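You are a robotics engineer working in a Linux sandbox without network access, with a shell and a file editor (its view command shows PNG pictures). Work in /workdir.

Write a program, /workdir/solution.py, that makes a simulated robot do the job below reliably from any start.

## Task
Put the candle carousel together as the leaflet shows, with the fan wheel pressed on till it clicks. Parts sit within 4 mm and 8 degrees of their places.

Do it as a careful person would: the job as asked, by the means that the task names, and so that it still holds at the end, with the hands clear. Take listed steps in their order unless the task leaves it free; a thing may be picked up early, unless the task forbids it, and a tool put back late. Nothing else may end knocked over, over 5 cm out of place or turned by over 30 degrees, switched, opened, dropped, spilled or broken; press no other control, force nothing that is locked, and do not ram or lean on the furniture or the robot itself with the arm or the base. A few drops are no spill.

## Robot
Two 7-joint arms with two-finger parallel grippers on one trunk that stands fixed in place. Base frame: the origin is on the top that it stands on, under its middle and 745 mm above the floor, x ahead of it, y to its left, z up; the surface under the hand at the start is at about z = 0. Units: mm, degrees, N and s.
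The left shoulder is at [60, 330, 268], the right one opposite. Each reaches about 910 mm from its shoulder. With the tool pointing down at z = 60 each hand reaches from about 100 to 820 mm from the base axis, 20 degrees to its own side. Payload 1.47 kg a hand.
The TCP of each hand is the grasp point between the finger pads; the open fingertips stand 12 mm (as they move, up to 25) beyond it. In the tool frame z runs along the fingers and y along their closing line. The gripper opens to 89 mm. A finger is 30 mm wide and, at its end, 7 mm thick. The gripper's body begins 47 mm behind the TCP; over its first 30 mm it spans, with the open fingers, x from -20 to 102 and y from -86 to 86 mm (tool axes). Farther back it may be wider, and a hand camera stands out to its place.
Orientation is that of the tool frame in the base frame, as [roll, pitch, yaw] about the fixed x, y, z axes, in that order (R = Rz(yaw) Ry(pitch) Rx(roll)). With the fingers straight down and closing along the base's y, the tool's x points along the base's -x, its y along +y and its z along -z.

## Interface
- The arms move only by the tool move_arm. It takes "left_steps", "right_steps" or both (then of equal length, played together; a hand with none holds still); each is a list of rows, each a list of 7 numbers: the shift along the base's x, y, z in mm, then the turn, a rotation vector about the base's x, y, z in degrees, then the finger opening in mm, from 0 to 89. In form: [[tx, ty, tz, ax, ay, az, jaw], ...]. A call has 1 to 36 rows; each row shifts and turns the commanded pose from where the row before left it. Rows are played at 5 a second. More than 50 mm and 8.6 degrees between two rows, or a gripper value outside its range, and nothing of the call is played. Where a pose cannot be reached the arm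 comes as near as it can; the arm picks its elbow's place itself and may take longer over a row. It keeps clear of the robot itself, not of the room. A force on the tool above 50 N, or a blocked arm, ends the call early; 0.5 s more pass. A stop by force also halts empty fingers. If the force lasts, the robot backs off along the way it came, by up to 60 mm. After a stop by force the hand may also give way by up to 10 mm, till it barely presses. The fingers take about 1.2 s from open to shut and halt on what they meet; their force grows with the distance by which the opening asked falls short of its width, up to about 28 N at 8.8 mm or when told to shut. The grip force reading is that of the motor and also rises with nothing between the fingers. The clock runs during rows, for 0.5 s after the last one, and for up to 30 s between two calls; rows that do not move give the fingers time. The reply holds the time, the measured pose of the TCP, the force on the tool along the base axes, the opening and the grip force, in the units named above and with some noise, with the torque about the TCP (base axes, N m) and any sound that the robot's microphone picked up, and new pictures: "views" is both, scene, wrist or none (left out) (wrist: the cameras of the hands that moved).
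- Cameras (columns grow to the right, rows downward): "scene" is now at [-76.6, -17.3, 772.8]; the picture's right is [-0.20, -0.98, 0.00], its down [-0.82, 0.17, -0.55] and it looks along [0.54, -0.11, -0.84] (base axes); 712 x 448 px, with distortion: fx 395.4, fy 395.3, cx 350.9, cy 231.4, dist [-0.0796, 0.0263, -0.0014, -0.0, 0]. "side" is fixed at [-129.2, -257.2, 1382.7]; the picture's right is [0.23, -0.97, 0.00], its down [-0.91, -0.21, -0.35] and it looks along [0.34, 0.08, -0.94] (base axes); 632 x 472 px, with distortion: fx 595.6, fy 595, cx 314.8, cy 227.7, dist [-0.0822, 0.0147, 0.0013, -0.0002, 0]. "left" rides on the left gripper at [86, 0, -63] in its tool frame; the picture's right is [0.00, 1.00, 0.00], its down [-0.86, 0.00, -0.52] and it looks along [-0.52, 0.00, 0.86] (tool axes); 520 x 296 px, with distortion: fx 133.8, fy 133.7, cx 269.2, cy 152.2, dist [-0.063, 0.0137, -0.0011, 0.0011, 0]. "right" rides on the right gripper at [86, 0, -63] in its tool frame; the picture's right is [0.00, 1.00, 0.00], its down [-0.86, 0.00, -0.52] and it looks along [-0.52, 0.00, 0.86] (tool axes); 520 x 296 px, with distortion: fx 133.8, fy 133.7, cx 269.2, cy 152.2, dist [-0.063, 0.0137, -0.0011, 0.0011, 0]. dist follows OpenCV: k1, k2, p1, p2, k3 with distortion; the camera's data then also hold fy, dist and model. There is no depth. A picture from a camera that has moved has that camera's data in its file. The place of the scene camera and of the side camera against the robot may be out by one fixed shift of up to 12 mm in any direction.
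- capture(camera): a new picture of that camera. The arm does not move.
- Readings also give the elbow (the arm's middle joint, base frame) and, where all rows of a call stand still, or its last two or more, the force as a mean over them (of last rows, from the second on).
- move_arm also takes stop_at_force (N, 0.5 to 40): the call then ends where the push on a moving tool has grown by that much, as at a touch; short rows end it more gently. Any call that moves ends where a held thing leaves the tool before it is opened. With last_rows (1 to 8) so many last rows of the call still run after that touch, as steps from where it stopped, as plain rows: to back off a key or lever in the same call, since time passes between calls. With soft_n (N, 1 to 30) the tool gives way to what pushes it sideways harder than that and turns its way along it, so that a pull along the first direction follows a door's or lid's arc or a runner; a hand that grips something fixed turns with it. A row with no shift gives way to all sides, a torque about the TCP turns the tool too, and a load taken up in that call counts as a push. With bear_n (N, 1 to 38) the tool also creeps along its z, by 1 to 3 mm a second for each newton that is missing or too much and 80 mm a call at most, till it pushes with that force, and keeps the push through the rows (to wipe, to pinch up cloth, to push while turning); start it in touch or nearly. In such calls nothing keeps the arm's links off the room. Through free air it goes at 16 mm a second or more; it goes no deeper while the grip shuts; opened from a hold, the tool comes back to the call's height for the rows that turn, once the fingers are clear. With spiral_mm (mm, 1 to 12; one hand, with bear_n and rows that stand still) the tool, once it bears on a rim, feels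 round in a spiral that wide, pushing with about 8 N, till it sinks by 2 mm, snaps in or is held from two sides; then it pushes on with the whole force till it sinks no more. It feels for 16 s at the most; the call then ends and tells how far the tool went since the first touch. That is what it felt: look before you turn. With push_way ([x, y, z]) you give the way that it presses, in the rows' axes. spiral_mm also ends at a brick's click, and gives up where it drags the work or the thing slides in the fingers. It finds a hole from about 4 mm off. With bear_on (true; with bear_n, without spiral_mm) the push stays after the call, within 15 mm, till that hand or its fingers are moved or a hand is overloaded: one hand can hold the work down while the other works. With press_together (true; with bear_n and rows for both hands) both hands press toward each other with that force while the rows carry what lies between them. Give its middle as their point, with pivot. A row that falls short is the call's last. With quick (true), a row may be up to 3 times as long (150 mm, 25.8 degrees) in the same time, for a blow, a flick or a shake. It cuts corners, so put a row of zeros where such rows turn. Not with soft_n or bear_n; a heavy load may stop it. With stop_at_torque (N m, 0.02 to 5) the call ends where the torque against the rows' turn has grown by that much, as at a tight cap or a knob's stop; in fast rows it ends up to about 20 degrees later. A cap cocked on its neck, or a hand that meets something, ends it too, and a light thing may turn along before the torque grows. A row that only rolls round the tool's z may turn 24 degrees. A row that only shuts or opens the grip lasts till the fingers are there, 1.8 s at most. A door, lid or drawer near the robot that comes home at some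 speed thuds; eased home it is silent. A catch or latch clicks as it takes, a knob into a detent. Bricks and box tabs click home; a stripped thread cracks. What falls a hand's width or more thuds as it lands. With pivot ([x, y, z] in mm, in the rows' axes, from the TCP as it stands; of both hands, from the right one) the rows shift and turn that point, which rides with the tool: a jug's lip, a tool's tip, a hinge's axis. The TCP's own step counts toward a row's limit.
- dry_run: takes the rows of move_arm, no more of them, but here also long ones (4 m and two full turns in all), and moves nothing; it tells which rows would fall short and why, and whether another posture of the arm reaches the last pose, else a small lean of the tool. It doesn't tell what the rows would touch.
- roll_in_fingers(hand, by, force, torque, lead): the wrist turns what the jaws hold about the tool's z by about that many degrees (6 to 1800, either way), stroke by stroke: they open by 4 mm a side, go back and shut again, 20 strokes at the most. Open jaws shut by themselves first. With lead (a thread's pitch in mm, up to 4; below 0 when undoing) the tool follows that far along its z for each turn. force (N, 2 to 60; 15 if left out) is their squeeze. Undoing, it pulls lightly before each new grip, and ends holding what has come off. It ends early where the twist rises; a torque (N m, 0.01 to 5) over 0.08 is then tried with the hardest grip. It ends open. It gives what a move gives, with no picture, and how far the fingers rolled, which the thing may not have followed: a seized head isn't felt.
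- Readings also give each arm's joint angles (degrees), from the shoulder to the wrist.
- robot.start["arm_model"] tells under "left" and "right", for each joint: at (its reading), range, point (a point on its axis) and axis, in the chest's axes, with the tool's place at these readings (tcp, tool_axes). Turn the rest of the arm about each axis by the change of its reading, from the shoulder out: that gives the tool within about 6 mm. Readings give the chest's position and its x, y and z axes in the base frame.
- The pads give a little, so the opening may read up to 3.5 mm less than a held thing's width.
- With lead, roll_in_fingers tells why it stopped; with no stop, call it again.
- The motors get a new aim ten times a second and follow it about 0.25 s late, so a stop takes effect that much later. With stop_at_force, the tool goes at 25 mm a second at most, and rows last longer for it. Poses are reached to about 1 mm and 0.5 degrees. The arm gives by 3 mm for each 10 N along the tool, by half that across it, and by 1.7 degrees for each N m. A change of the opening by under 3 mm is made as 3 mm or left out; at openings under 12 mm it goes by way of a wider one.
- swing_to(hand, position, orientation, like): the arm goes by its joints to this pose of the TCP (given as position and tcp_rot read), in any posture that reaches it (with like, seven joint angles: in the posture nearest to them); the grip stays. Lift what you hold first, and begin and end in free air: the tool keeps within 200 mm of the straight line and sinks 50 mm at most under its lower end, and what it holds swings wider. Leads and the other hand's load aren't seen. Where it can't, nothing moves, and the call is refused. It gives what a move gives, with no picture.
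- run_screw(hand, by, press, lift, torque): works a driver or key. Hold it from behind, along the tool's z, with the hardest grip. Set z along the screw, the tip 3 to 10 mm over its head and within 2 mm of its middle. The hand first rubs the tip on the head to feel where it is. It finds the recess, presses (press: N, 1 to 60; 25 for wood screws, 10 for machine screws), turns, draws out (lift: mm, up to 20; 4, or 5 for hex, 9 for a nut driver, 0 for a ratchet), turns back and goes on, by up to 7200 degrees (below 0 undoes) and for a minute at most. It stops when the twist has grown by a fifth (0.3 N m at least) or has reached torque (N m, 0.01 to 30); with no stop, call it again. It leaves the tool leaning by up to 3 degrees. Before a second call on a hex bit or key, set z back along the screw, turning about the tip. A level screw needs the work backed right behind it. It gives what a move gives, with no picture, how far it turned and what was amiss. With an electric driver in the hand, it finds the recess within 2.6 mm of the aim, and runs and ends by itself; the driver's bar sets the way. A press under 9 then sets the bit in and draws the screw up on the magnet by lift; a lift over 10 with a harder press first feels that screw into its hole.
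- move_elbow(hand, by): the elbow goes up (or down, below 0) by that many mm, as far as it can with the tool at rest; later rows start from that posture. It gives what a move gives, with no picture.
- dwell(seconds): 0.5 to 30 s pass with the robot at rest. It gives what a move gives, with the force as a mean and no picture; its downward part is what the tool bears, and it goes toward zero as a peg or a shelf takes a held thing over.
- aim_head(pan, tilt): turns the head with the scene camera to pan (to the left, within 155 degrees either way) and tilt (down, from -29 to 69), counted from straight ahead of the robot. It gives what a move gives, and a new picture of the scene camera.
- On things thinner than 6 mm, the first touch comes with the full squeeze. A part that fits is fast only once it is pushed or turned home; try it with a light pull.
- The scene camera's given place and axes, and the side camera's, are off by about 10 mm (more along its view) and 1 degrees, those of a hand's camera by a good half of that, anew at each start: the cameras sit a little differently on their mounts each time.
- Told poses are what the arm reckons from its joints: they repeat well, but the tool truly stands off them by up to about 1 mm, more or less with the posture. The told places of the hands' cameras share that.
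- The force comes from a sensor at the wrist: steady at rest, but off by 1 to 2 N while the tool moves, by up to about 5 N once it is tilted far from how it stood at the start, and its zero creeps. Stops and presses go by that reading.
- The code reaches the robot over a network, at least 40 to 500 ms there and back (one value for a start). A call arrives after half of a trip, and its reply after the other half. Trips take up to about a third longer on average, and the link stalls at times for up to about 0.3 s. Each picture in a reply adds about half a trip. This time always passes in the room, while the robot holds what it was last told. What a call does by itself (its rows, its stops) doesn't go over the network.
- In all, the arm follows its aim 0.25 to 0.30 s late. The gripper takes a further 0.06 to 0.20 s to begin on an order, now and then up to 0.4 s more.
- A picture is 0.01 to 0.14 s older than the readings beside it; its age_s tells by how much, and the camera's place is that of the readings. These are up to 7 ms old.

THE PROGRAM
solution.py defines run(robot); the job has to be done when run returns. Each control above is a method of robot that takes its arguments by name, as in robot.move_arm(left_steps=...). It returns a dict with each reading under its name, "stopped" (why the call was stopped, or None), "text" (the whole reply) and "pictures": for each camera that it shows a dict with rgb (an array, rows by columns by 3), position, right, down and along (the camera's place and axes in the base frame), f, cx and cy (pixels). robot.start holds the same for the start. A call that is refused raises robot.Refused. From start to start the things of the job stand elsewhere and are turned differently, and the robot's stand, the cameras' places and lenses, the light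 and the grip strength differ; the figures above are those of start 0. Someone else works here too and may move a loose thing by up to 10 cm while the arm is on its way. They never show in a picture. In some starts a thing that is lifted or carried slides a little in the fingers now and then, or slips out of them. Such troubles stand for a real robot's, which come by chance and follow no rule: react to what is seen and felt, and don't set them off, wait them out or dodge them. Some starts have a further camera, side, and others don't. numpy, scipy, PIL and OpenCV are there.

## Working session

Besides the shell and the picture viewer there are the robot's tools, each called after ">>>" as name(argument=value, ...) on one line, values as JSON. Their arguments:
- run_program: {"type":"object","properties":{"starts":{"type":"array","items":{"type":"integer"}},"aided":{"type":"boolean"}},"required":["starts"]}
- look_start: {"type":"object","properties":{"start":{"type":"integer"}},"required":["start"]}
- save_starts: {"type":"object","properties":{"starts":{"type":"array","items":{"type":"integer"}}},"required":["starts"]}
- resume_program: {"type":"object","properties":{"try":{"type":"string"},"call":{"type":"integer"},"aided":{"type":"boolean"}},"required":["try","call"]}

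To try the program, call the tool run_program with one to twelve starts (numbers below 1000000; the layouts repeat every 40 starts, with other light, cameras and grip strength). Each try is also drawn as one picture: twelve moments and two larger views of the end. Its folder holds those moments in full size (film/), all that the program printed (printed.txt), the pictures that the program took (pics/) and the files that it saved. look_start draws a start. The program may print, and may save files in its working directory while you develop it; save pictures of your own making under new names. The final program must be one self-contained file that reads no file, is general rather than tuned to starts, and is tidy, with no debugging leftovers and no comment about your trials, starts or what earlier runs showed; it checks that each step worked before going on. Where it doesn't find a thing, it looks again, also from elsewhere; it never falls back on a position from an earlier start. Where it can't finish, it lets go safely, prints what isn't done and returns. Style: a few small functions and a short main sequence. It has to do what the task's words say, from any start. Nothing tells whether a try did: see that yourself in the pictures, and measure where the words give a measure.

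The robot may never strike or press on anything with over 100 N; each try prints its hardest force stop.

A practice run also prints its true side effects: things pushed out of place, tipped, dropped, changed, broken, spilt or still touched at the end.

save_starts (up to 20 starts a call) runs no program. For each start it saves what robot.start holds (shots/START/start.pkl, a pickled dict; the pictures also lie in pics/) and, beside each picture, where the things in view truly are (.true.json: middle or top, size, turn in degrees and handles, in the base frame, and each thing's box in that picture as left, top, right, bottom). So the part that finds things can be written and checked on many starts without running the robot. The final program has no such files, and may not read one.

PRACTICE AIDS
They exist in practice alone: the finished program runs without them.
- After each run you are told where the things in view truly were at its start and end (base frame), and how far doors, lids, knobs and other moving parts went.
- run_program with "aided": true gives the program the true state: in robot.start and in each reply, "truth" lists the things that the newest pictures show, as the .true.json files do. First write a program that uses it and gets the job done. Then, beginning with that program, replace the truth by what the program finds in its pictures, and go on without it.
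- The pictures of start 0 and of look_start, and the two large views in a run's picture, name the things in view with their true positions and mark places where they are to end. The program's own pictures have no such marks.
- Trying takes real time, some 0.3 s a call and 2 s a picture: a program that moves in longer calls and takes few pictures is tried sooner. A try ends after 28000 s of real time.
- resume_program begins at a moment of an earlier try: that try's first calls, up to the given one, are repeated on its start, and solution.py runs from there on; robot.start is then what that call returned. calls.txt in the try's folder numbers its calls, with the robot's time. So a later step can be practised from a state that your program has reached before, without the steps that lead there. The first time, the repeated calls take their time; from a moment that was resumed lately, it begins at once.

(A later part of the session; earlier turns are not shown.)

View /workdir/v/m.png

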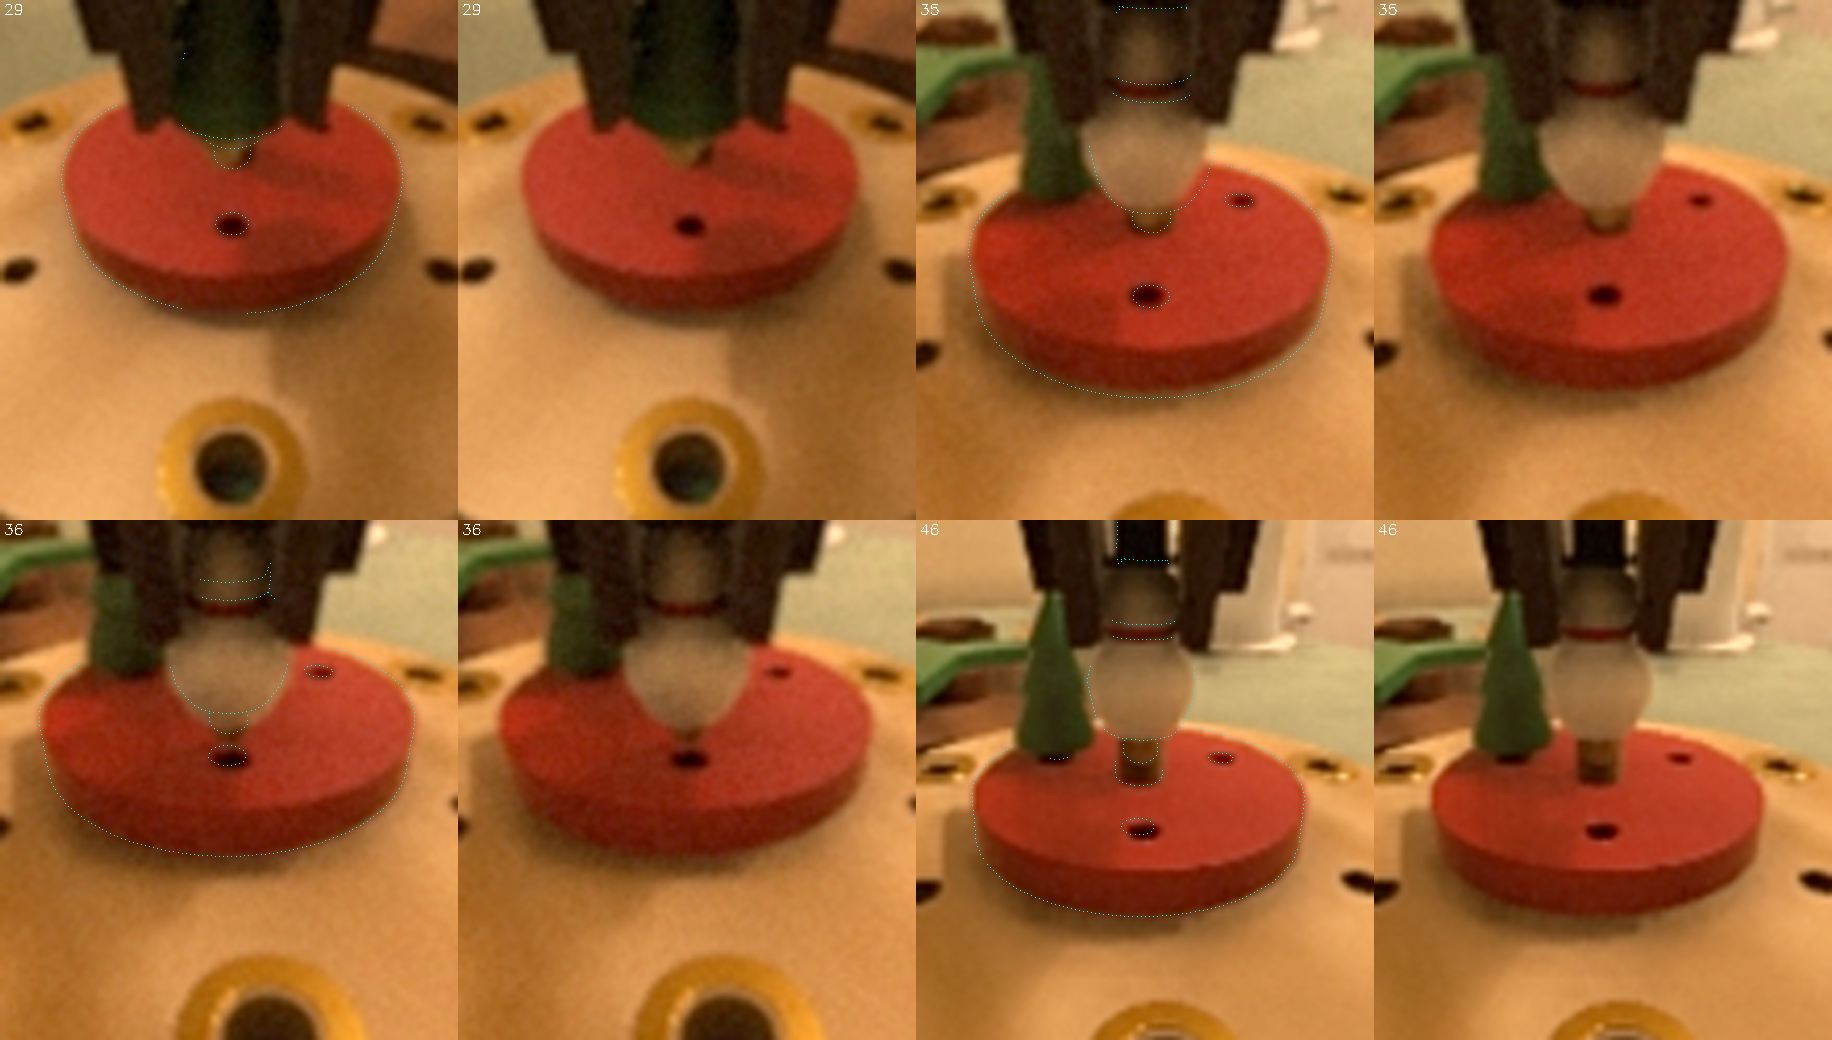

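```bash
cd /workdir; ls; wc -l src/*.py
```

```text
base0.py
build.sh
cal0.py
cal0_left.npy
cal0_right.npy
cal1.py
cal1_left.npy
cal1_right.npy
dump.py
dv.py
e1.py
e2.py
e3.py
e4.py
e5.py
fake.py
geo.py
kin0.py
mont.py
ortho.py
pics
runs
rv.py
shots
solution.py
src
start0
survey.py
t.py
t2.py
t_find.py
tr.sh
v
  104 src/p0_geometry.py
  177 src/p1_shapes.py
  295 src/p2_vision.py
  152 src/p3_arm.py
  156 src/p4_cell.py
  187 src/p5_grips.py
  179 src/p6_look.py
  219 src/p7_work.py
   29 src/x_collect.py
   87 src/x_dev.py
   67 src/x_phys.py
   62 src/x_phys2.py
 1714 total
```

```bash
cd /workdir; cat src/p0*.py src/p1*.py
```

```text
"""Put the candle carousel together.

Every part has a shape model. The hand cameras find it and fit that shape to their
pictures; a grasp is chosen that is free both where the part lies and where it goes.
The part is measured again in the fingers, felt into its hole, and checked by eye.
Units are mm, degrees and N. A pose is a 4 x 4 matrix in the robot's base frame.
"""
import collections
import functools
import itertools

import cv2
import numpy as np
from scipy.linalg import block_diag
from scipy.spatial import cKDTree
from scipy.spatial.distance import cdist
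from scipy.spatial.transform import Rotation

UP = np.array([0., 0., 1.])
CHANCE = np.random.default_rng(0)


class Trouble(Exception):
    """A step did not work; its part has to be looked for and tried again."""


# ---------------------------------------------------------------- geometry

def pose(position=(0, 0, 0), rotvec=(0, 0, 0)):
    """One pose, or a stack of them, from positions and rotation vectors in degrees."""
    position, rotvec = np.broadcast_arrays(np.array(position, float), np.array(rotvec, float))
    result = np.zeros(position.shape[:-1] + (4, 4))
    turns = Rotation.from_rotvec(np.radians(rotvec).reshape(-1, 3)).as_matrix()
    result[..., :3, :3] = turns.reshape(position.shape + (3,))
    result[..., :3, 3] = position
    result[..., 3, 3] = 1
    return result


def turn(axis, degrees):
    return pose(rotvec=np.multiply.outer(degrees, np.eye(3)['xyz'.index(axis)]))


def shifted(poses, offset):
    result = np.array(poses, float)
    result[..., :3, 3] += offset
    return result


def raised(poses, height):
    return shifted(poses, height * UP)


def backed(tools, distance):
    return shifted(tools, -distance * tools[..., :3, 2])


def nudged(poses, step):
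    """Shift poses by step[:3] and turn them about their own origin by step[3:]."""
    result = pose(rotvec=step[..., 3:]) @ poses
    result[..., :3, 3] = poses[..., :3, 3] + step[..., :3]
    return result


def step_between(start, end):
    """The step that nudges start into end."""
    turns = end[..., :3, :3] @ np.swapaxes(start[..., :3, :3], -1, -2)
    rotvec = Rotation.from_matrix(turns.reshape(-1, 3, 3)).as_rotvec(degrees=True)
    return np.concatenate([end[..., :3, 3] - start[..., :3, 3], rotvec.reshape(turns.shape[:-1])], -1)


def apart(first, second):
    return length(first[..., :3, 3] - second[..., :3, 3])


def angle(first, second):
    return np.degrees(np.arccos((first * second).sum(-1).clip(-1, 1)))


def placed(poses, points):
    """Points given in the frame of each pose, in the outer frame."""
    return points @ np.swapaxes(poses[..., :3, :3], -1, -2) + poses[..., None, :3, 3]


def local(poses, points):
    """Points given in the outer frame, in the frame of each pose."""
    return (points - poses[..., None, :3, 3]) @ poses[..., :3, :3]


def length(vectors):
    return np.linalg.norm(vectors, axis=-1)


def unit(vectors):
    return vectors / (length(vectors)[..., None] + 1e-9)


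def inverse(poses):
    return np.linalg.inv(poses)


def pointing_down(yaw, tilt=0):
    """Tool orientation: camera toward yaw, fingers tilted toward the camera's side."""
    return turn('z', yaw) @ turn('x', 180) @ turn('y', tilt)


# ---------------------------------------------------------------- shapes
# A shape is a list of convex pieces; a piece is a colour and a stack of rings of points.

def turned(colour, *profile, at=(0, 0, 0)):
    """A round piece from (height, radius) pairs."""
    angles = np.linspace(0, 2 * np.pi, 20 if max(r for _, r in profile) < 24 else 72, endpoint=False)
    return colour, np.array([np.c_[r * np.cos(angles), r * np.sin(angles), h + 0 * angles] for h, r in profile]) + at


def slab(colour, outline, low, high):
    return colour, np.array([np.c_[outline, np.full(len(outline), z)] for z in (low, high)], float)


def block(colour, x, y, z):
    return slab(colour, [(x[0], y[0]), (x[1], y[0]), (x[1], y[1]), (x[0], y[1])], *z)


def hole(radius, x, y, z):
    return turned('dark', (0, radius), at=(x, y, z))


def posed(where, *pieces):
    return [(colour, placed(where, rings)) for colour, rings in pieces]


def round_about(count, *pieces):
    return [piece for k in range(count) for piece in posed(turn('z', 360 * k / count), *pieces)]


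def skin(rings, spacing):
    """Points all over the surface of a piece."""
    ends = rings[[0, -1]].mean(1, keepdims=True) + 0 * rings[:1]
    grid = np.concatenate([ends[:1], rings, ends[1:]])
    grid = np.concatenate([grid, grid[:, :1]], 1)
    for _ in range(2):
        counts = (length(np.diff(grid, axis=0)).max(1) / spacing).astype(int) + 1
        grid = np.concatenate([np.linspace(a, b, n + 1) for a, b, n in zip(grid, grid[1:], counts)]).swapaxes(0, 1)
    points = grid.reshape(-1, 3)
    return points[np.unique(np.round(points / spacing), axis=0, return_index=True)[1]]


class Shape:
    def __init__(self, pieces, spacing=3.):
        self.spacing = spacing
        self.corners = np.concatenate([rings.reshape(-1, 3) for _, rings in pieces])
        self.ends = np.cumsum([0] + [rings.size // 3 for _, rings in pieces])
        self.heights = np.array([rings[..., 2].mean() for _, rings in pieces])
        self.colours = np.array([list(COLOURS).index(colour) for colour, _ in pieces])
        skins = [skin(rings, spacing) for _, rings in pieces]
        self.skin = np.concatenate(skins)
        self.skin_colours = np.repeat(self.colours, [len(points) for points in skins])
        self.middle = (self.corners.min(0) + self.corners.max(0)) / 2
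        self.radius = length(self.corners - self.middle).max()

    def probes(self, count, spread):
        """Points on the shape and points just off it, and the colour that each of them has or lacks."""
        on = CHANCE.choice(len(self.skin), count)
        around = self.skin[CHANCE.choice(len(self.skin), 99 * count)] + CHANCE.normal(0, spread, (99 * count, 3))
        gap, nearest = cKDTree(self.skin).query(around)
        off = np.flatnonzero((gap > 4) & (gap < 11))[:count]
        return np.array([self.skin[on], around[off]]), self.skin_colours[np.array([on, nearest[off]])]


# Middle and spread of each colour: greenness, blueness and brightness against the table's.
COLOURS = {
    'dark': ((-.05, -.2, -1.7), (.15, .5, .4)),
    'table': ((0, -.1, -.1), (.02, .15, .35)),
    'white': ((-.09, -.1, .1), (.025, .14, .4)),
    'wood': ((-.085, -.6, .1), (.025, .2, .4)),
    'tray': ((-.22, -.72, -.3), (.035, .22, .4)),
    'red': ((-.72, -1.35, -.1), (.2, .45, .4)),
    'green': ((.38, -.15, -.9), (.13, .22, .4)),
    'gold': ((.12, -1.45, -.1), (.1, .4, .45)),
}
TABLE, WHITE = 1, 2
NEARBY = len(COLOURS)  # Added to a colour's number: that colour within a pixel.
FURNITURE = 'base', 'rack', 'tray', 'leaflet'

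BASE_TOP, DISC_TOP = 18., 28.5
POST_RING, CANDLE_RING, FIGURE_RING, VANE_RING = 64., 83., 30.5, 20.


def vane_pieces():
    blade = slab('wood', [(48, -8), (95.5, -18.5), (102, -13.5), (102, 13.5), (95.5, 18.5), (48, 8)], -1, 1)
    return [block('wood', (-3.6, 3.6), (-2.3, 2.3), (0, 10)), block('wood', (-6, 50), (-5, 5), (10, 22)),
            *posed(pose((0, 0, 16), (30, 0, 0)), blade)]


def wheel_pieces():
    rim = slab('red', [(56, -4.9), (56, 4.9), (63.8, 5.6), (63.8, -5.6)], -4.6, 0)
    socket = block('dark', (VANE_RING - 4.15, VANE_RING + 4.15), (-3.15, 3.15), (0, 0))
    spoke = posed(turn('z', 30), block('red', (29, 57), (-2, 2), (-4.7, -.9)))
    return [turned('red', (-25, 12), (-14.5, 12)), turned('red', (-14.5, 30), (0, 30)), hole(4, 0, 0, 0),
            *round_about(36, rim), *round_about(6, socket, *spoke)]


SHAPES = {
    'leaflet': Shape(posed(pose((0, 0, 5.6), (0, 30.4, 0)), *(block('white', (0, 1), (y, y + 70), (z, z + 78))
                                                              for y in range(-210, 210, 70) for z in range(0, 312, 78))), 8.),
    'stand': Shape([block('white', (5, 200), (-212, 212), (0, 6))], 8.),
    'rack': Shape([block('tray', (-144, 125), (-14, 257), (0, 8.5)), block('tray', (-144, 125), (-14, 12), (8.5, 26.5)),
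                   block('tray', (-144, 125), (37.5, 45), (8.5, 26.5)), turned('tray', (8.5, 22), (26, 22), at=(-70, 184, 0))], 5.),
    'tray': Shape([block('tray', (-124.5, 124.5), (-110.5, 110.5), (0, 22))], 5.),
    'robot': Shape([turned('dark', (0, 75), (500, 75)), *(turned('white', (0, 65), (200, 65), at=(60, y, 0)) for y in (-330, 330))], 8.),
    'base': Shape([turned('wood', (3, 100), (BASE_TOP, 100)), hole(5, 0, 0, BASE_TOP),
                   *round_about(3, hole(5, POST_RING, 0, BASE_TOP), hole(7.2, -CANDLE_RING, 0, BASE_TOP + 1))], 5.),
    'turntable': Shape([turned('wood', (0, 3), (1.5, 4.5), (15.5, 4.5)), turned('red', (15.5, 48), (DISC_TOP, 48)),
                        turned('wood', (DISC_TOP, 7), (82, 7), (85, 4)), turned('wood', (85, 4), (159, 4)),
                        *round_about(3, hole(4.1, FIGURE_RING, 0, DISC_TOP))]),
    'fir': Shape([turned('wood', (0, 2.5), (1.5, 4), (8, 4)), turned('tray', (8, 6.5), (14.5, 6.5)),
                  turned('green', (14.5, 13), (31, 8)), turned('green', (31, 10.8), (44, 6)),
                  turned('green', (44, 8), (62, .8))], 2.),
    'snowman': Shape([turned('wood', (0, 2.5), (1.5, 4), (8, 4)),
                      turned('white', (8, 8.5), (12, 11), (19, 12.5), (25, 11), (30, 7)), turned('red', (30, 7.7), (33, 7.7)),
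                      turned('white', (33, 7), (38, 9), (43, 7.5), (46, 4)), turned('dark', (46, 8.8), (47.5, 8.8)),
                      turned('dark', (47.5, 5.8), (56, 5.8))], 2.),
    'bell': Shape([turned('wood', (0, 2.5), (1.5, 4), (8, 4)), turned('gold', (8, 13), (11, 13), (16, 10)),
                   turned('gold', (16, 10), (26, 9), (34, 7.8), (38, 6), (41, 3.3)), turned('wood', (41, 3.3), (49, 3.3))], 2.),
    'post': Shape([turned('wood', (0, 3), (1.5, 4.5), (13.5, 4.5)), turned('wood', (13.5, 9), (25, 9), (28, 6.5)),
                   turned('wood', (28, 6.5), (37, 8.2), (88, 8.2), (96, 6.5)), turned('wood', (96, 6.5), (99, 9), (113.5, 9)),
                   turned('wood', (113.5, 4.5), (125.5, 4.5), (127, 3))]),
    'crown': Shape([turned('green', (-10, 17.5), (0, 17.5)), hole(5.1, 0, 0, 0),
                    *round_about(3, block('green', (0, 76), (-12, 12), (-10, 0)), hole(5.6, POST_RING, 0, 0))]),
    'candle': Shape([turned('red', (0, 5.5), (1.5, 7), (68, 7), (74, 2))]),
    'wheel': Shape(wheel_pieces()),
    'vane': Shape(vane_pieces(), 2.),
    'finial': Shape([turned('gold', (0, 2.3), (1.5, 3.7), (9, 3.7)), turned('gold', (9, 7.8), (13, 7.8), (15, 4.7)),
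                     turned('gold', (15, 4.7), (24, 4.7)),
                     turned('gold', (24, 4), (27, 7), (32, 8.5), (37, 7), (40, 3)), turned('gold', (40, 1.8), (49, 1.8))], 2.),
}

KIT = {'turntable': 1, 'wheel': 1, 'crown': 1, 'candle': 3, 'post': 3, 'vane': 6, 'fir': 1, 'snowman': 1, 'bell': 1, 'finial': 1}

# Turns and shifts about a shape's middle that a search may take for the right pose.
LOOKALIKES = {
    'base': turn('z', [0, 30, 60, 90]), 'turntable': turn('z', [0, 30, 60, 90]),
    'leaflet': pose([(x, y, 0) for x in (-30, 0, 30) for y in (-30, 0, 30)]), 'crown': turn('x', [0]), 'tray': turn('x', [0]), 'rack': turn('x', [0]),
    'wheel': np.concatenate([turn('z', [0, 20, 40]), turn('z', [0, 20, 40]) @ turn('x', 180)]),
    'vane': np.concatenate([turn('x', range(0, 360, 45)), turn('x', range(0, 360, 90)) @ turn('z', 180)]),
}


def tip_reach(jaw):
    """How far the fingertips stand beyond the TCP at this opening."""
    return np.sqrt(61.7 ** 2 - ((jaw - 14) / 2) ** 2) - 37


def hand_boxes(jaw):
    """The gripper as boxes in the tool frame: the spans along x, y and z of each."""
    tip, gap = tip_reach(jaw), jaw / 2
    finger = [((-15.5, 15.5), (gap, gap + 6.5), (tip - 9, tip)), ((-15.5, 15.5), (gap, gap + 12), (tip - 39, tip - 9)),
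              ((-14, 14), (gap, gap + 30), (tip - 50, tip - 39)), ((-14, 14), (0, gap + 48), (tip - 85, tip - 50))]
    body = [((-30, 30), (-55, 55), (-80, -47)), ((-38, 38), (-55, 55), (-150, -80)), ((-58, -30), (-25, 25), (-117, -70)),
            ((30, 110), (-18, 18), (-110, -58)), ((-45, 45), (-45, 45), (-290, -150))]
    return np.array(finger + [(x, (-y[1], -y[0]), z) for x, y, z in finger] + body)


def box_corners(boxes):
    return boxes[:, [0, 1, 2], np.array(list(itertools.product((0, 1), repeat=3)))]


@functools.lru_cache(8)
def hand_shape(jaw):
    return Shape([block('dark', *box) for box in hand_boxes(jaw)], 5.)


class Thing:
    def __init__(self, kind, where, sure=1., shape=None):
        self.kind, self.pose, self.sure, self.shape = kind, where, sure, shape or SHAPES[kind]

    def middle(self):
        return placed(self.pose, self.shape.middle[None])[0]

    def points(self):
        return placed(self.pose, self.shape.skin)
```

```bash
cd /workdir; cat src/p2*.py
```

```text
# ---------------------------------------------------------------- pictures

def colour_features(rgb):
    red, green, blue = np.moveaxis(np.log(np.maximum(rgb, 0) + 6), -1, 0)
    return np.stack([green - red - (blue - red) / 3, blue - red, red], -1)


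def colour_shares(rgb, table_colour):
    """How much each pixel looks like each colour. Small dim spots count as dark: they are holes."""
    features = colour_features(rgb) - table_colour
    likely = np.array([(1 + (((features - middle) / spread) ** 2).sum(-1) / 6) ** -4.5 / np.prod(spread)
                       for middle, spread in np.array(list(COLOURS.values()), np.float32)])
    shares = likely / likely.sum(0)
    light = rgb.sum(-1).clip(0) + 10
    around = cv2.morphologyEx(light, cv2.MORPH_CLOSE, cv2.getStructuringElement(cv2.MORPH_ELLIPSE, (17, 17)))
    shares[0] = np.maximum(shares[0], np.clip(2.4 - 3 * light / around, 0, 1))
    return shares


def pick(image, pixels, outside):
    """The image's values at these pixels."""
    x, y = np.moveaxis(np.round(pixels).astype(int), -1, 0)
    inside = (x >= 0) & (y >= 0) & (x < image.shape[1]) & (y < image.shape[0])
    return np.where(inside, image[y * inside, x * inside], outside)


class Picture:
    """A hand camera's picture, freed of distortion, with each pixel's share of each colour."""

    def __init__(self, data, arm):
        self.arm, self.tool, self.width = arm, arm.tool, arm.width
        self.told = np.eye(4)
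        self.told[:3] = np.c_[data['right'], data['down'], data['along'], data['position']]
        self.focus = np.array([data['f'], data.get('fy', data['f'])])
        self.centre = np.array([data['cx'], data['cy']])
        self.size = data['rgb'].shape[1::-1]
        lens = np.r_[np.c_[np.diag(self.focus), self.centre], [[0, 0, 1]]]
        maps = cv2.initUndistortRectifyMap(lens, np.array(data.get('dist', np.zeros(5))), None, lens, self.size, cv2.CV_32FC1)
        self.rgb = cv2.remap(np.ascontiguousarray(data['rgb'], np.uint8), *maps, cv2.INTER_CUBIC, borderMode=cv2.BORDER_REPLICATE)
        if arm.table_colour is None:
            arm.table_colour = self.table_colour()
        shares = (255 * colour_shares(cv2.GaussianBlur(np.float32(self.rgb), (0, 0), .5), arm.table_colour)).astype(np.uint8)
        self.shares = np.array([*shares, *(cv2.dilate(share, np.ones((3, 3))) for share in shares)])

    def table_colour(self):
        """The greenest of the large areas before the robot is the table."""
        pixels, _ = self.project(np.mgrid[100:420:4, -300:300:4, 0:1].reshape(3, -1).T)
        x, y = pixels[pick(self.hand_depths(), pixels, 0) > 1e3].round().astype(int).T
        features = colour_features(cv2.blur(np.float32(self.rgb), (3, 3))[y, x])
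        features = features[abs(features[:, 0] - np.percentile(features[:, 0], 80)) < .04]
        return np.percentile(features, [50, 70, 50], axis=0).diagonal().astype(np.float32)

    def camera(self):
        return self.told @ self.arm.mount_error

    def project(self, points):
        """Pixels and depths of points."""
        seen = local(self.camera(), points)
        return seen[..., :2] / np.maximum(seen[..., 2:], 1) * self.focus + self.centre, seen[..., 2]

    def hand_depths(self):
        depths = np.full(self.size[::-1], 1e4, np.float32)
        for pixels, depth in zip(*self.project(placed(self.tool, box_corners(hand_boxes(self.width))))):
            if depth.min() > 5:
                cv2.fillConvexPoly(depths, cv2.convexHull(pixels.round().astype(np.int32)), 20)
        return cv2.erode(depths, np.ones((3, 3)))

    def edges(self, pixels, normals, colours, reach):
        """How far out along each normal the likeliest edge of that colour lies, and how clear it is."""
        band = 2 + int(reach / 1.5)
        offsets = np.arange(-2 * reach - band - 1, 2 * reach + band + 1.5) / 2
        x, y = np.moveaxis(pixels[:, None] + offsets[:, None] * normals[:, None], -1, 0).astype(np.float32)
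        profile = cv2.remap(np.float32(self.rgb), x, y, cv2.INTER_LINEAR, borderMode=cv2.BORDER_REPLICATE)
        slope = length(np.roll(profile, 1, 1) - np.roll(profile, -1, 1)) / (length(profile).mean(1, keepdims=True) + 40)
        rows = y.clip(0, self.size[1] - 1) + np.float32(colours[:, None] * self.size[1])
        total = cv2.remap(self.shares.reshape(-1, self.size[0]), x, rows, cv2.INTER_LINEAR).cumsum(1) / (255. * band)
        at = np.arange(band + 1, len(offsets) - band - 1)
        inside, outside = total[:, at - 1] - total[:, at - band - 1], total[:, at + band + 1] - total[:, at + 1]
        before, here, after = slope[:, at - 1], slope[:, at], slope[:, at + 1]
        clear = np.tanh(here / .08) * np.sqrt(inside + .01) * (1 - .7 * outside) * (here >= np.maximum(before, after))
        best = np.arange(len(x)), (clear * here ** .25 / (1 + (offsets[at] / reach) ** 2)).argmax(1)
        fine = (after - before)[best] / np.maximum(2 * here - before - after, 1e-4)[best] / 4
        return offsets[at][best[1]] + fine.clip(-.25, .25), clear[best]


class View:
    """A picture with the depth and colour that the known things give each pixel."""

    def __init__(self, picture, things, table=None):
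        self.picture = picture
        nearest = np.full(picture.size[::-1], 8e4, np.float32)
        for thing in things:
            pixels, depth = picture.project(thing.points())
            shown = (depth > 20) & ((pixels > 0) & (pixels < np.array(picture.size) - 1)).all(1)
            codes = np.float32(8 * depth.round() + thing.shape.skin_colours)
            halves = (.8 * thing.shape.spacing * picture.focus[0] / depth + .6).astype(int).clip(1, 8)
            for half in np.unique(halves[shown]):
                layer, these = np.full_like(nearest, 8e4), shown & (halves == half)
                np.minimum.at(layer, tuple(pixels[these].round().astype(int).T[::-1]), codes[these])
                nearest = np.minimum(nearest, cv2.erode(layer, np.ones((2 * half + 1,) * 2)))
        self.depths = np.minimum(nearest // 8 + 5, picture.hand_depths())
        expected = np.where(nearest < 8e4, nearest % 8, TABLE).astype(int)
        plain = (expected != WHITE) & ((nearest < 8e4) | self.sees(table))
        self.usual = np.where(plain, np.take_along_axis(picture.shares, expected[None], 0)[0].clip(64), np.uint8(255))

    def sees(self, table):
        """Which pixels look at the table."""
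        mask = np.full(self.depths.shape, table is None, np.uint8)
        if table is not None:
            pixels, depth = self.picture.project(np.linspace(table, np.roll(table, 1, 0), 60).reshape(-1, 3))
            cv2.fillConvexPoly(mask, cv2.convexHull(pixels[depth > 5].round().astype(np.int32)), 1)
        return mask > 0

    def outline(self, shape, where):
        """Visible points on the shape's colour borders: place, pixel, outward normal and colour."""
        picture = self.picture
        corners = placed(where, shape.corners)
        pixels, depth = picture.project(corners)
        low, high = (limit.reduceat(np.c_[pixels, depth], shape.ends[:-1]) for limit in (np.minimum, np.maximum))
        shown = np.flatnonzero((low[:, 2] > 15) & (low[:, :2] < picture.size).all(1) & (high[:, :2] > 0).all(1))
        if not len(shown):
            return None
        origin = np.maximum(low[shown, :2].min(0) - 3, 0)
        extent = np.minimum(high[shown, :2].max(0) + 3, picture.size) - origin
        canvas = np.full((3 * extent[::-1] + 2).astype(int), -1, np.int8)
        eye = local(where, picture.camera()[None, :3, 3])[0, 2]
        sides = []
        for piece in shown[np.argsort(-abs(shape.heights[shown] - eye), kind='stable')]:
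            drawn = (48 * (pixels[shape.ends[piece]:shape.ends[piece + 1]] - origin)).astype(np.int32)
            hull = cv2.convexHull(drawn, returnPoints=False)[:, 0]
            cv2.fillConvexPoly(canvas, drawn[hull], int(shape.colours[piece]), shift=4)
            hull = hull + shape.ends[piece]
            sides.append(np.c_[hull, np.append(hull[1:], hull[0]), 0 * hull + shape.colours[piece]])
        first, second, colours = np.concatenate(sides).T
        spans = pixels[second] - pixels[first]
        reached = np.append(0, np.cumsum(length(spans)))
        along = np.interp(np.arange(0, reached[-1] - .1, max(1., reached[-1] / 1500)), reached, np.arange(len(reached)))
        side, part = along.astype(int), along[:, None] % 1
        points = corners[first[side]] * (1 - part) + corners[second[side]] * part
        normals, colours = unit(spans[side, ::-1] * [1, -1]), colours[side]
        pixels, depth = picture.project(points)
        inner, outer = (pick(canvas, 3 * (pixels + way * normals - origin), -2) for way in (-.6, .9))
        keep = (inner == colours) & (outer != colours) & (outer != -2) & (pick(self.depths, pixels, 0) > depth)
        keep &= ((pixels > 3) & (pixels < np.array(picture.size) - 4)).all(1)
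        return (points[keep], pixels[keep], normals[keep], colours[keep]) if keep.sum() > 5 else None


def support(views, points, colours):
    """How much better the views agree with things of these colours at these points than with none."""
    logs = np.log(np.arange(25, 281), dtype=np.float32)
    total, weight = 0, 3e-6
    for view in views:
        pixels, depth = view.picture.project(points)
        x, y = (pixels[..., k].round().astype(int).clip(0, view.picture.size[k] - 1) for k in (0, 1))
        seen = (abs(pixels[..., 0] - x) + abs(pixels[..., 1] - y) <= 1) & (depth > 40) & (depth < view.depths[y, x])
        share, usual = view.picture.shares[colours, y, x], view.usual[y, x]
        trust = seen * (1 - np.minimum(share, usual) / 300) / (depth ** 2 + 1)
        total = total + trust * (logs[share] - logs[usual])
        weight = weight + trust
    return total / weight


FREE, UPRIGHT = np.array([30, 30, 30, 30, 30, 30.]), np.array([30, 30, .01, .01, .01, 30])


def fit(shape, where, views, reaches=(4, 3, 3, 2, 2, 1.5), slack=FREE, axes=np.eye(3), calibrate=False):
    """Fit a shape's outline to the edges in the views. Returns the pose and how well it fits.

    slack tells how far each shift along the axes, and each turn about them, may stray.
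    With calibrate the camera's mount is fitted too.
    """
    start = where = where @ pose(shape.middle)
    score, arm, frame = 0, views[0].picture.arm, block_diag(axes, axes, np.eye(6))
    for reach in reaches:
        normal = frame * (reach / np.r_[slack, 6, 6, 6, .7, .7, .7]) ** 2 @ frame.T
        pull = normal @ np.r_[step_between(where, start), step_between(arm.mount_error, np.eye(4))]
        merits = []
        for view in views:
            outline = view.outline(shape, where @ pose(-shape.middle))
            if outline is None:
                continue
            points, pixels, normals, colours = outline
            offset, clear = view.picture.edges(pixels, normals, colours, reach)
            camera = view.picture.camera()
            seen = local(camera, points)
            slope = np.c_[normals, -(normals * seen[:, :2]).sum(1) / seen[:, 2]] * view.picture.focus[0] / seen[:, 2:]
            push = slope @ camera[:3, :3].T
            jacobian = np.c_[push, np.radians(np.cross(points - where[:3, 3], push)),
                             -calibrate * np.c_[slope, np.radians(np.cross(seen, slope))]]
            weight = clear ** 2 / (1 + (offset / (.4 * reach)) ** 2)
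            normal += jacobian.T @ (jacobian * weight[:, None])
            pull += jacobian.T @ (weight * offset)
            merits.append(clear * np.exp(-offset ** 2 / 1.5))
        if not merits:
            return start @ pose(-shape.middle), 0.
        step = np.linalg.solve(normal, pull)
        where = nudged(where, step[:6])
        if calibrate:
            arm.mount_error = arm.mount_error @ pose(step[6:9], step[9:])
        score = np.concatenate(merits).sum() / (sum(map(len, merits)) + 10)
    return where @ pose(-shape.middle), score


def contrast(views, poses, probes):
    """How well a shape at these poses is filled with its colours, and how little of them is left around it."""
    points, colours = probes
    on, off = np.moveaxis(support(views, placed(poses[:, None], points), colours + [[NEARBY], [0]]), 1, 0)
    return (on - .7 * off.clip(-.6) - .7).mean(1)


def guesses(kind, views, low, high, count):
    """Random poses of a thing, standing, lying or anyhow, that put a point of it where its colour is seen."""
    shape = SHAPES[kind]
    main = np.bincount(shape.skin_colours).argmax()
    places = CHANCE.uniform(low, high, (min(int(np.prod(np.subtract(high, low)) / 200), 300000), 3))
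    places[:, 2] = low[2] + (places[:, 2] - low[2]) * CHANCE.choice([.15, 1], len(places))
    odds = support(views, places, main + NEARBY) - .2
    best = np.argsort(-odds)[:max(50, (odds > .1).sum())]
    _, cells, crowds = np.unique(places[best] // 25, axis=0, return_inverse=True, return_counts=True)
    odds = odds[best].clip(.01) ** 2 / (crowds[cells] + 5)
    places = places[CHANCE.choice(best, count, p=odds / odds.sum())]
    yaw, roll, spin = CHANCE.uniform(-180, 180, (3, count))
    roll = np.choose(np.arange(count) % 4, [0, 90 * np.sign(roll), roll, 0])
    poses = turn('z', yaw / 30) if kind in FURNITURE else turn('z', yaw) @ turn('x', roll) @ turn('z', spin * (kind != 'vane'))
    anchors = CHANCE.choice(shape.skin[shape.skin_colours == main], count)
    return shifted(poses, (places - placed(poses, anchors[:, None])[:, 0]) * [1, 1, kind not in FURNITURE])


def rivals(poses, merit):
    """How many better poses there are next to each."""
    return ((cdist(poses[:, :3, 3], poses[:, :3, 3]) < 20) & (merit > merit[:, None])).sum(1)


def search(kind, views, low, high):
    """The likeliest distinct poses of a thing inside a box, best first, found by trial and error."""
    shape, fixed = SHAPES[kind], kind in FURNITURE
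    probes = shape.probes(300, (15, 15, 0)) if fixed else shape.probes(60, 8)
    poses = guesses(kind, views, low, high, 100 if fixed else 600)
    merit = contrast(views, poses, probes)
    for size in np.geomspace(.3, .05, 48):
        best = np.argsort(.03 * rivals(poses @ pose(shape.middle), merit) - merit)[:max(50, int(.93 * len(merit)))]
        poses, merit = poses[best], merit[best]
        steps = CHANCE.normal(0, size, (len(poses), 6)) * (CHANCE.random((len(poses), 6)) < .5)
        steps *= np.repeat([.6 * shape.radius, 40], 3) * ([1, 1, 0, 0, 0, .3] if fixed else 1)
        tried = nudged(poses @ pose(shape.middle), steps) @ pose(-shape.middle)
        gain = contrast(views, tried, probes) - merit
        poses[gain > 0], merit = tried[gain > 0], merit + gain.clip(0)
    order = np.argsort(-merit)
    return poses[order[rivals(poses[order] @ pose(shape.middle), merit[order]) == 0]]


def examine(kind, where, views):
    """Fit a thing near this pose, trying its lookalikes. Returns the thing, with how sure it is."""
    shape, fixed = SHAPES[kind], kind in FURNITURE
    views = sorted(views, key=lambda view: length(local(view.picture.camera(), placed(where, shape.middle[None]))[0] * [2, 2, 1]))
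    starts = where @ pose(shape.middle) @ LOOKALIKES.get(kind, turn('x', [0, 180])) @ pose(-shape.middle)
    reaches, slack, count = ((14, 9, 6, 4, 3, 2, 1.5), UPRIGHT, 12) if fixed else ((4, 3, 3, 2, 2, 1.5), FREE, 4)
    poses, scores = map(np.array, zip(*(fit(shape, start, views[:count], reaches, slack) for start in starts)))
    sure = scores + contrast(views, poses, shape.probes(300, (15, 15, 0) if fixed else 8)) / 2
    sure += .06 * (poses[:, 2, 2] > .98) + (placed(poses, shape.corners)[..., 2].min(1) + 3).clip(None, 0) / 20
    return Thing(kind, poses[sure.argmax()], sure.max())


def overlap(thing, other):
    """The share of a thing's surface that lies where the other thing is."""
    return (cKDTree(other.points()).query(thing.points(), distance_upper_bound=4)[0] < 4).mean()


def find(kinds, pictures, known, table, low, high):
    """As many of the listed things as the pictures show in a box, the surest first."""
    found, kinds = [], list(kinds)
    for needed in (.65, .45, .25):
        views = [View(picture, known + found, table) for picture in pictures if kinds]
        offers = [examine(kind, where, views) for kind in dict.fromkeys(kinds)
                  for where in search(kind, views, low, high)[:kinds.count(kind) + 2]]
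        for thing in sorted(offers, key=lambda offer: -offer.sure):
            if thing.sure > needed and thing.kind in kinds and all(overlap(thing, other) < .3 for other in known + found if other.kind in KIT):
                found.append(thing)
                kinds.remove(thing.kind)
    return found


def find_table(pictures):
    """The corners of the table top."""
    grid = np.moveaxis(np.mgrid[-100:1000:5, -900:900:5, 0:1][..., 0], 0, -1)
    votes = 0
    for picture in pictures:
        pixels, depth = picture.project(grid)
        votes = votes + (pick(picture.shares[TABLE], pixels, 0) > 170) * (depth > 50)
    mask = cv2.morphologyEx(np.uint8(votes > 1), cv2.MORPH_OPEN, np.ones((5, 5)))
    _, labels, sizes, _ = cv2.connectedComponentsWithStats(mask)
    top = grid[mask * (sizes[labels, 4] > 1000) > 0]
    return np.c_[cv2.boxPoints(cv2.minAreaRect(np.float32(top[:, :2]))), np.zeros(4)]
```

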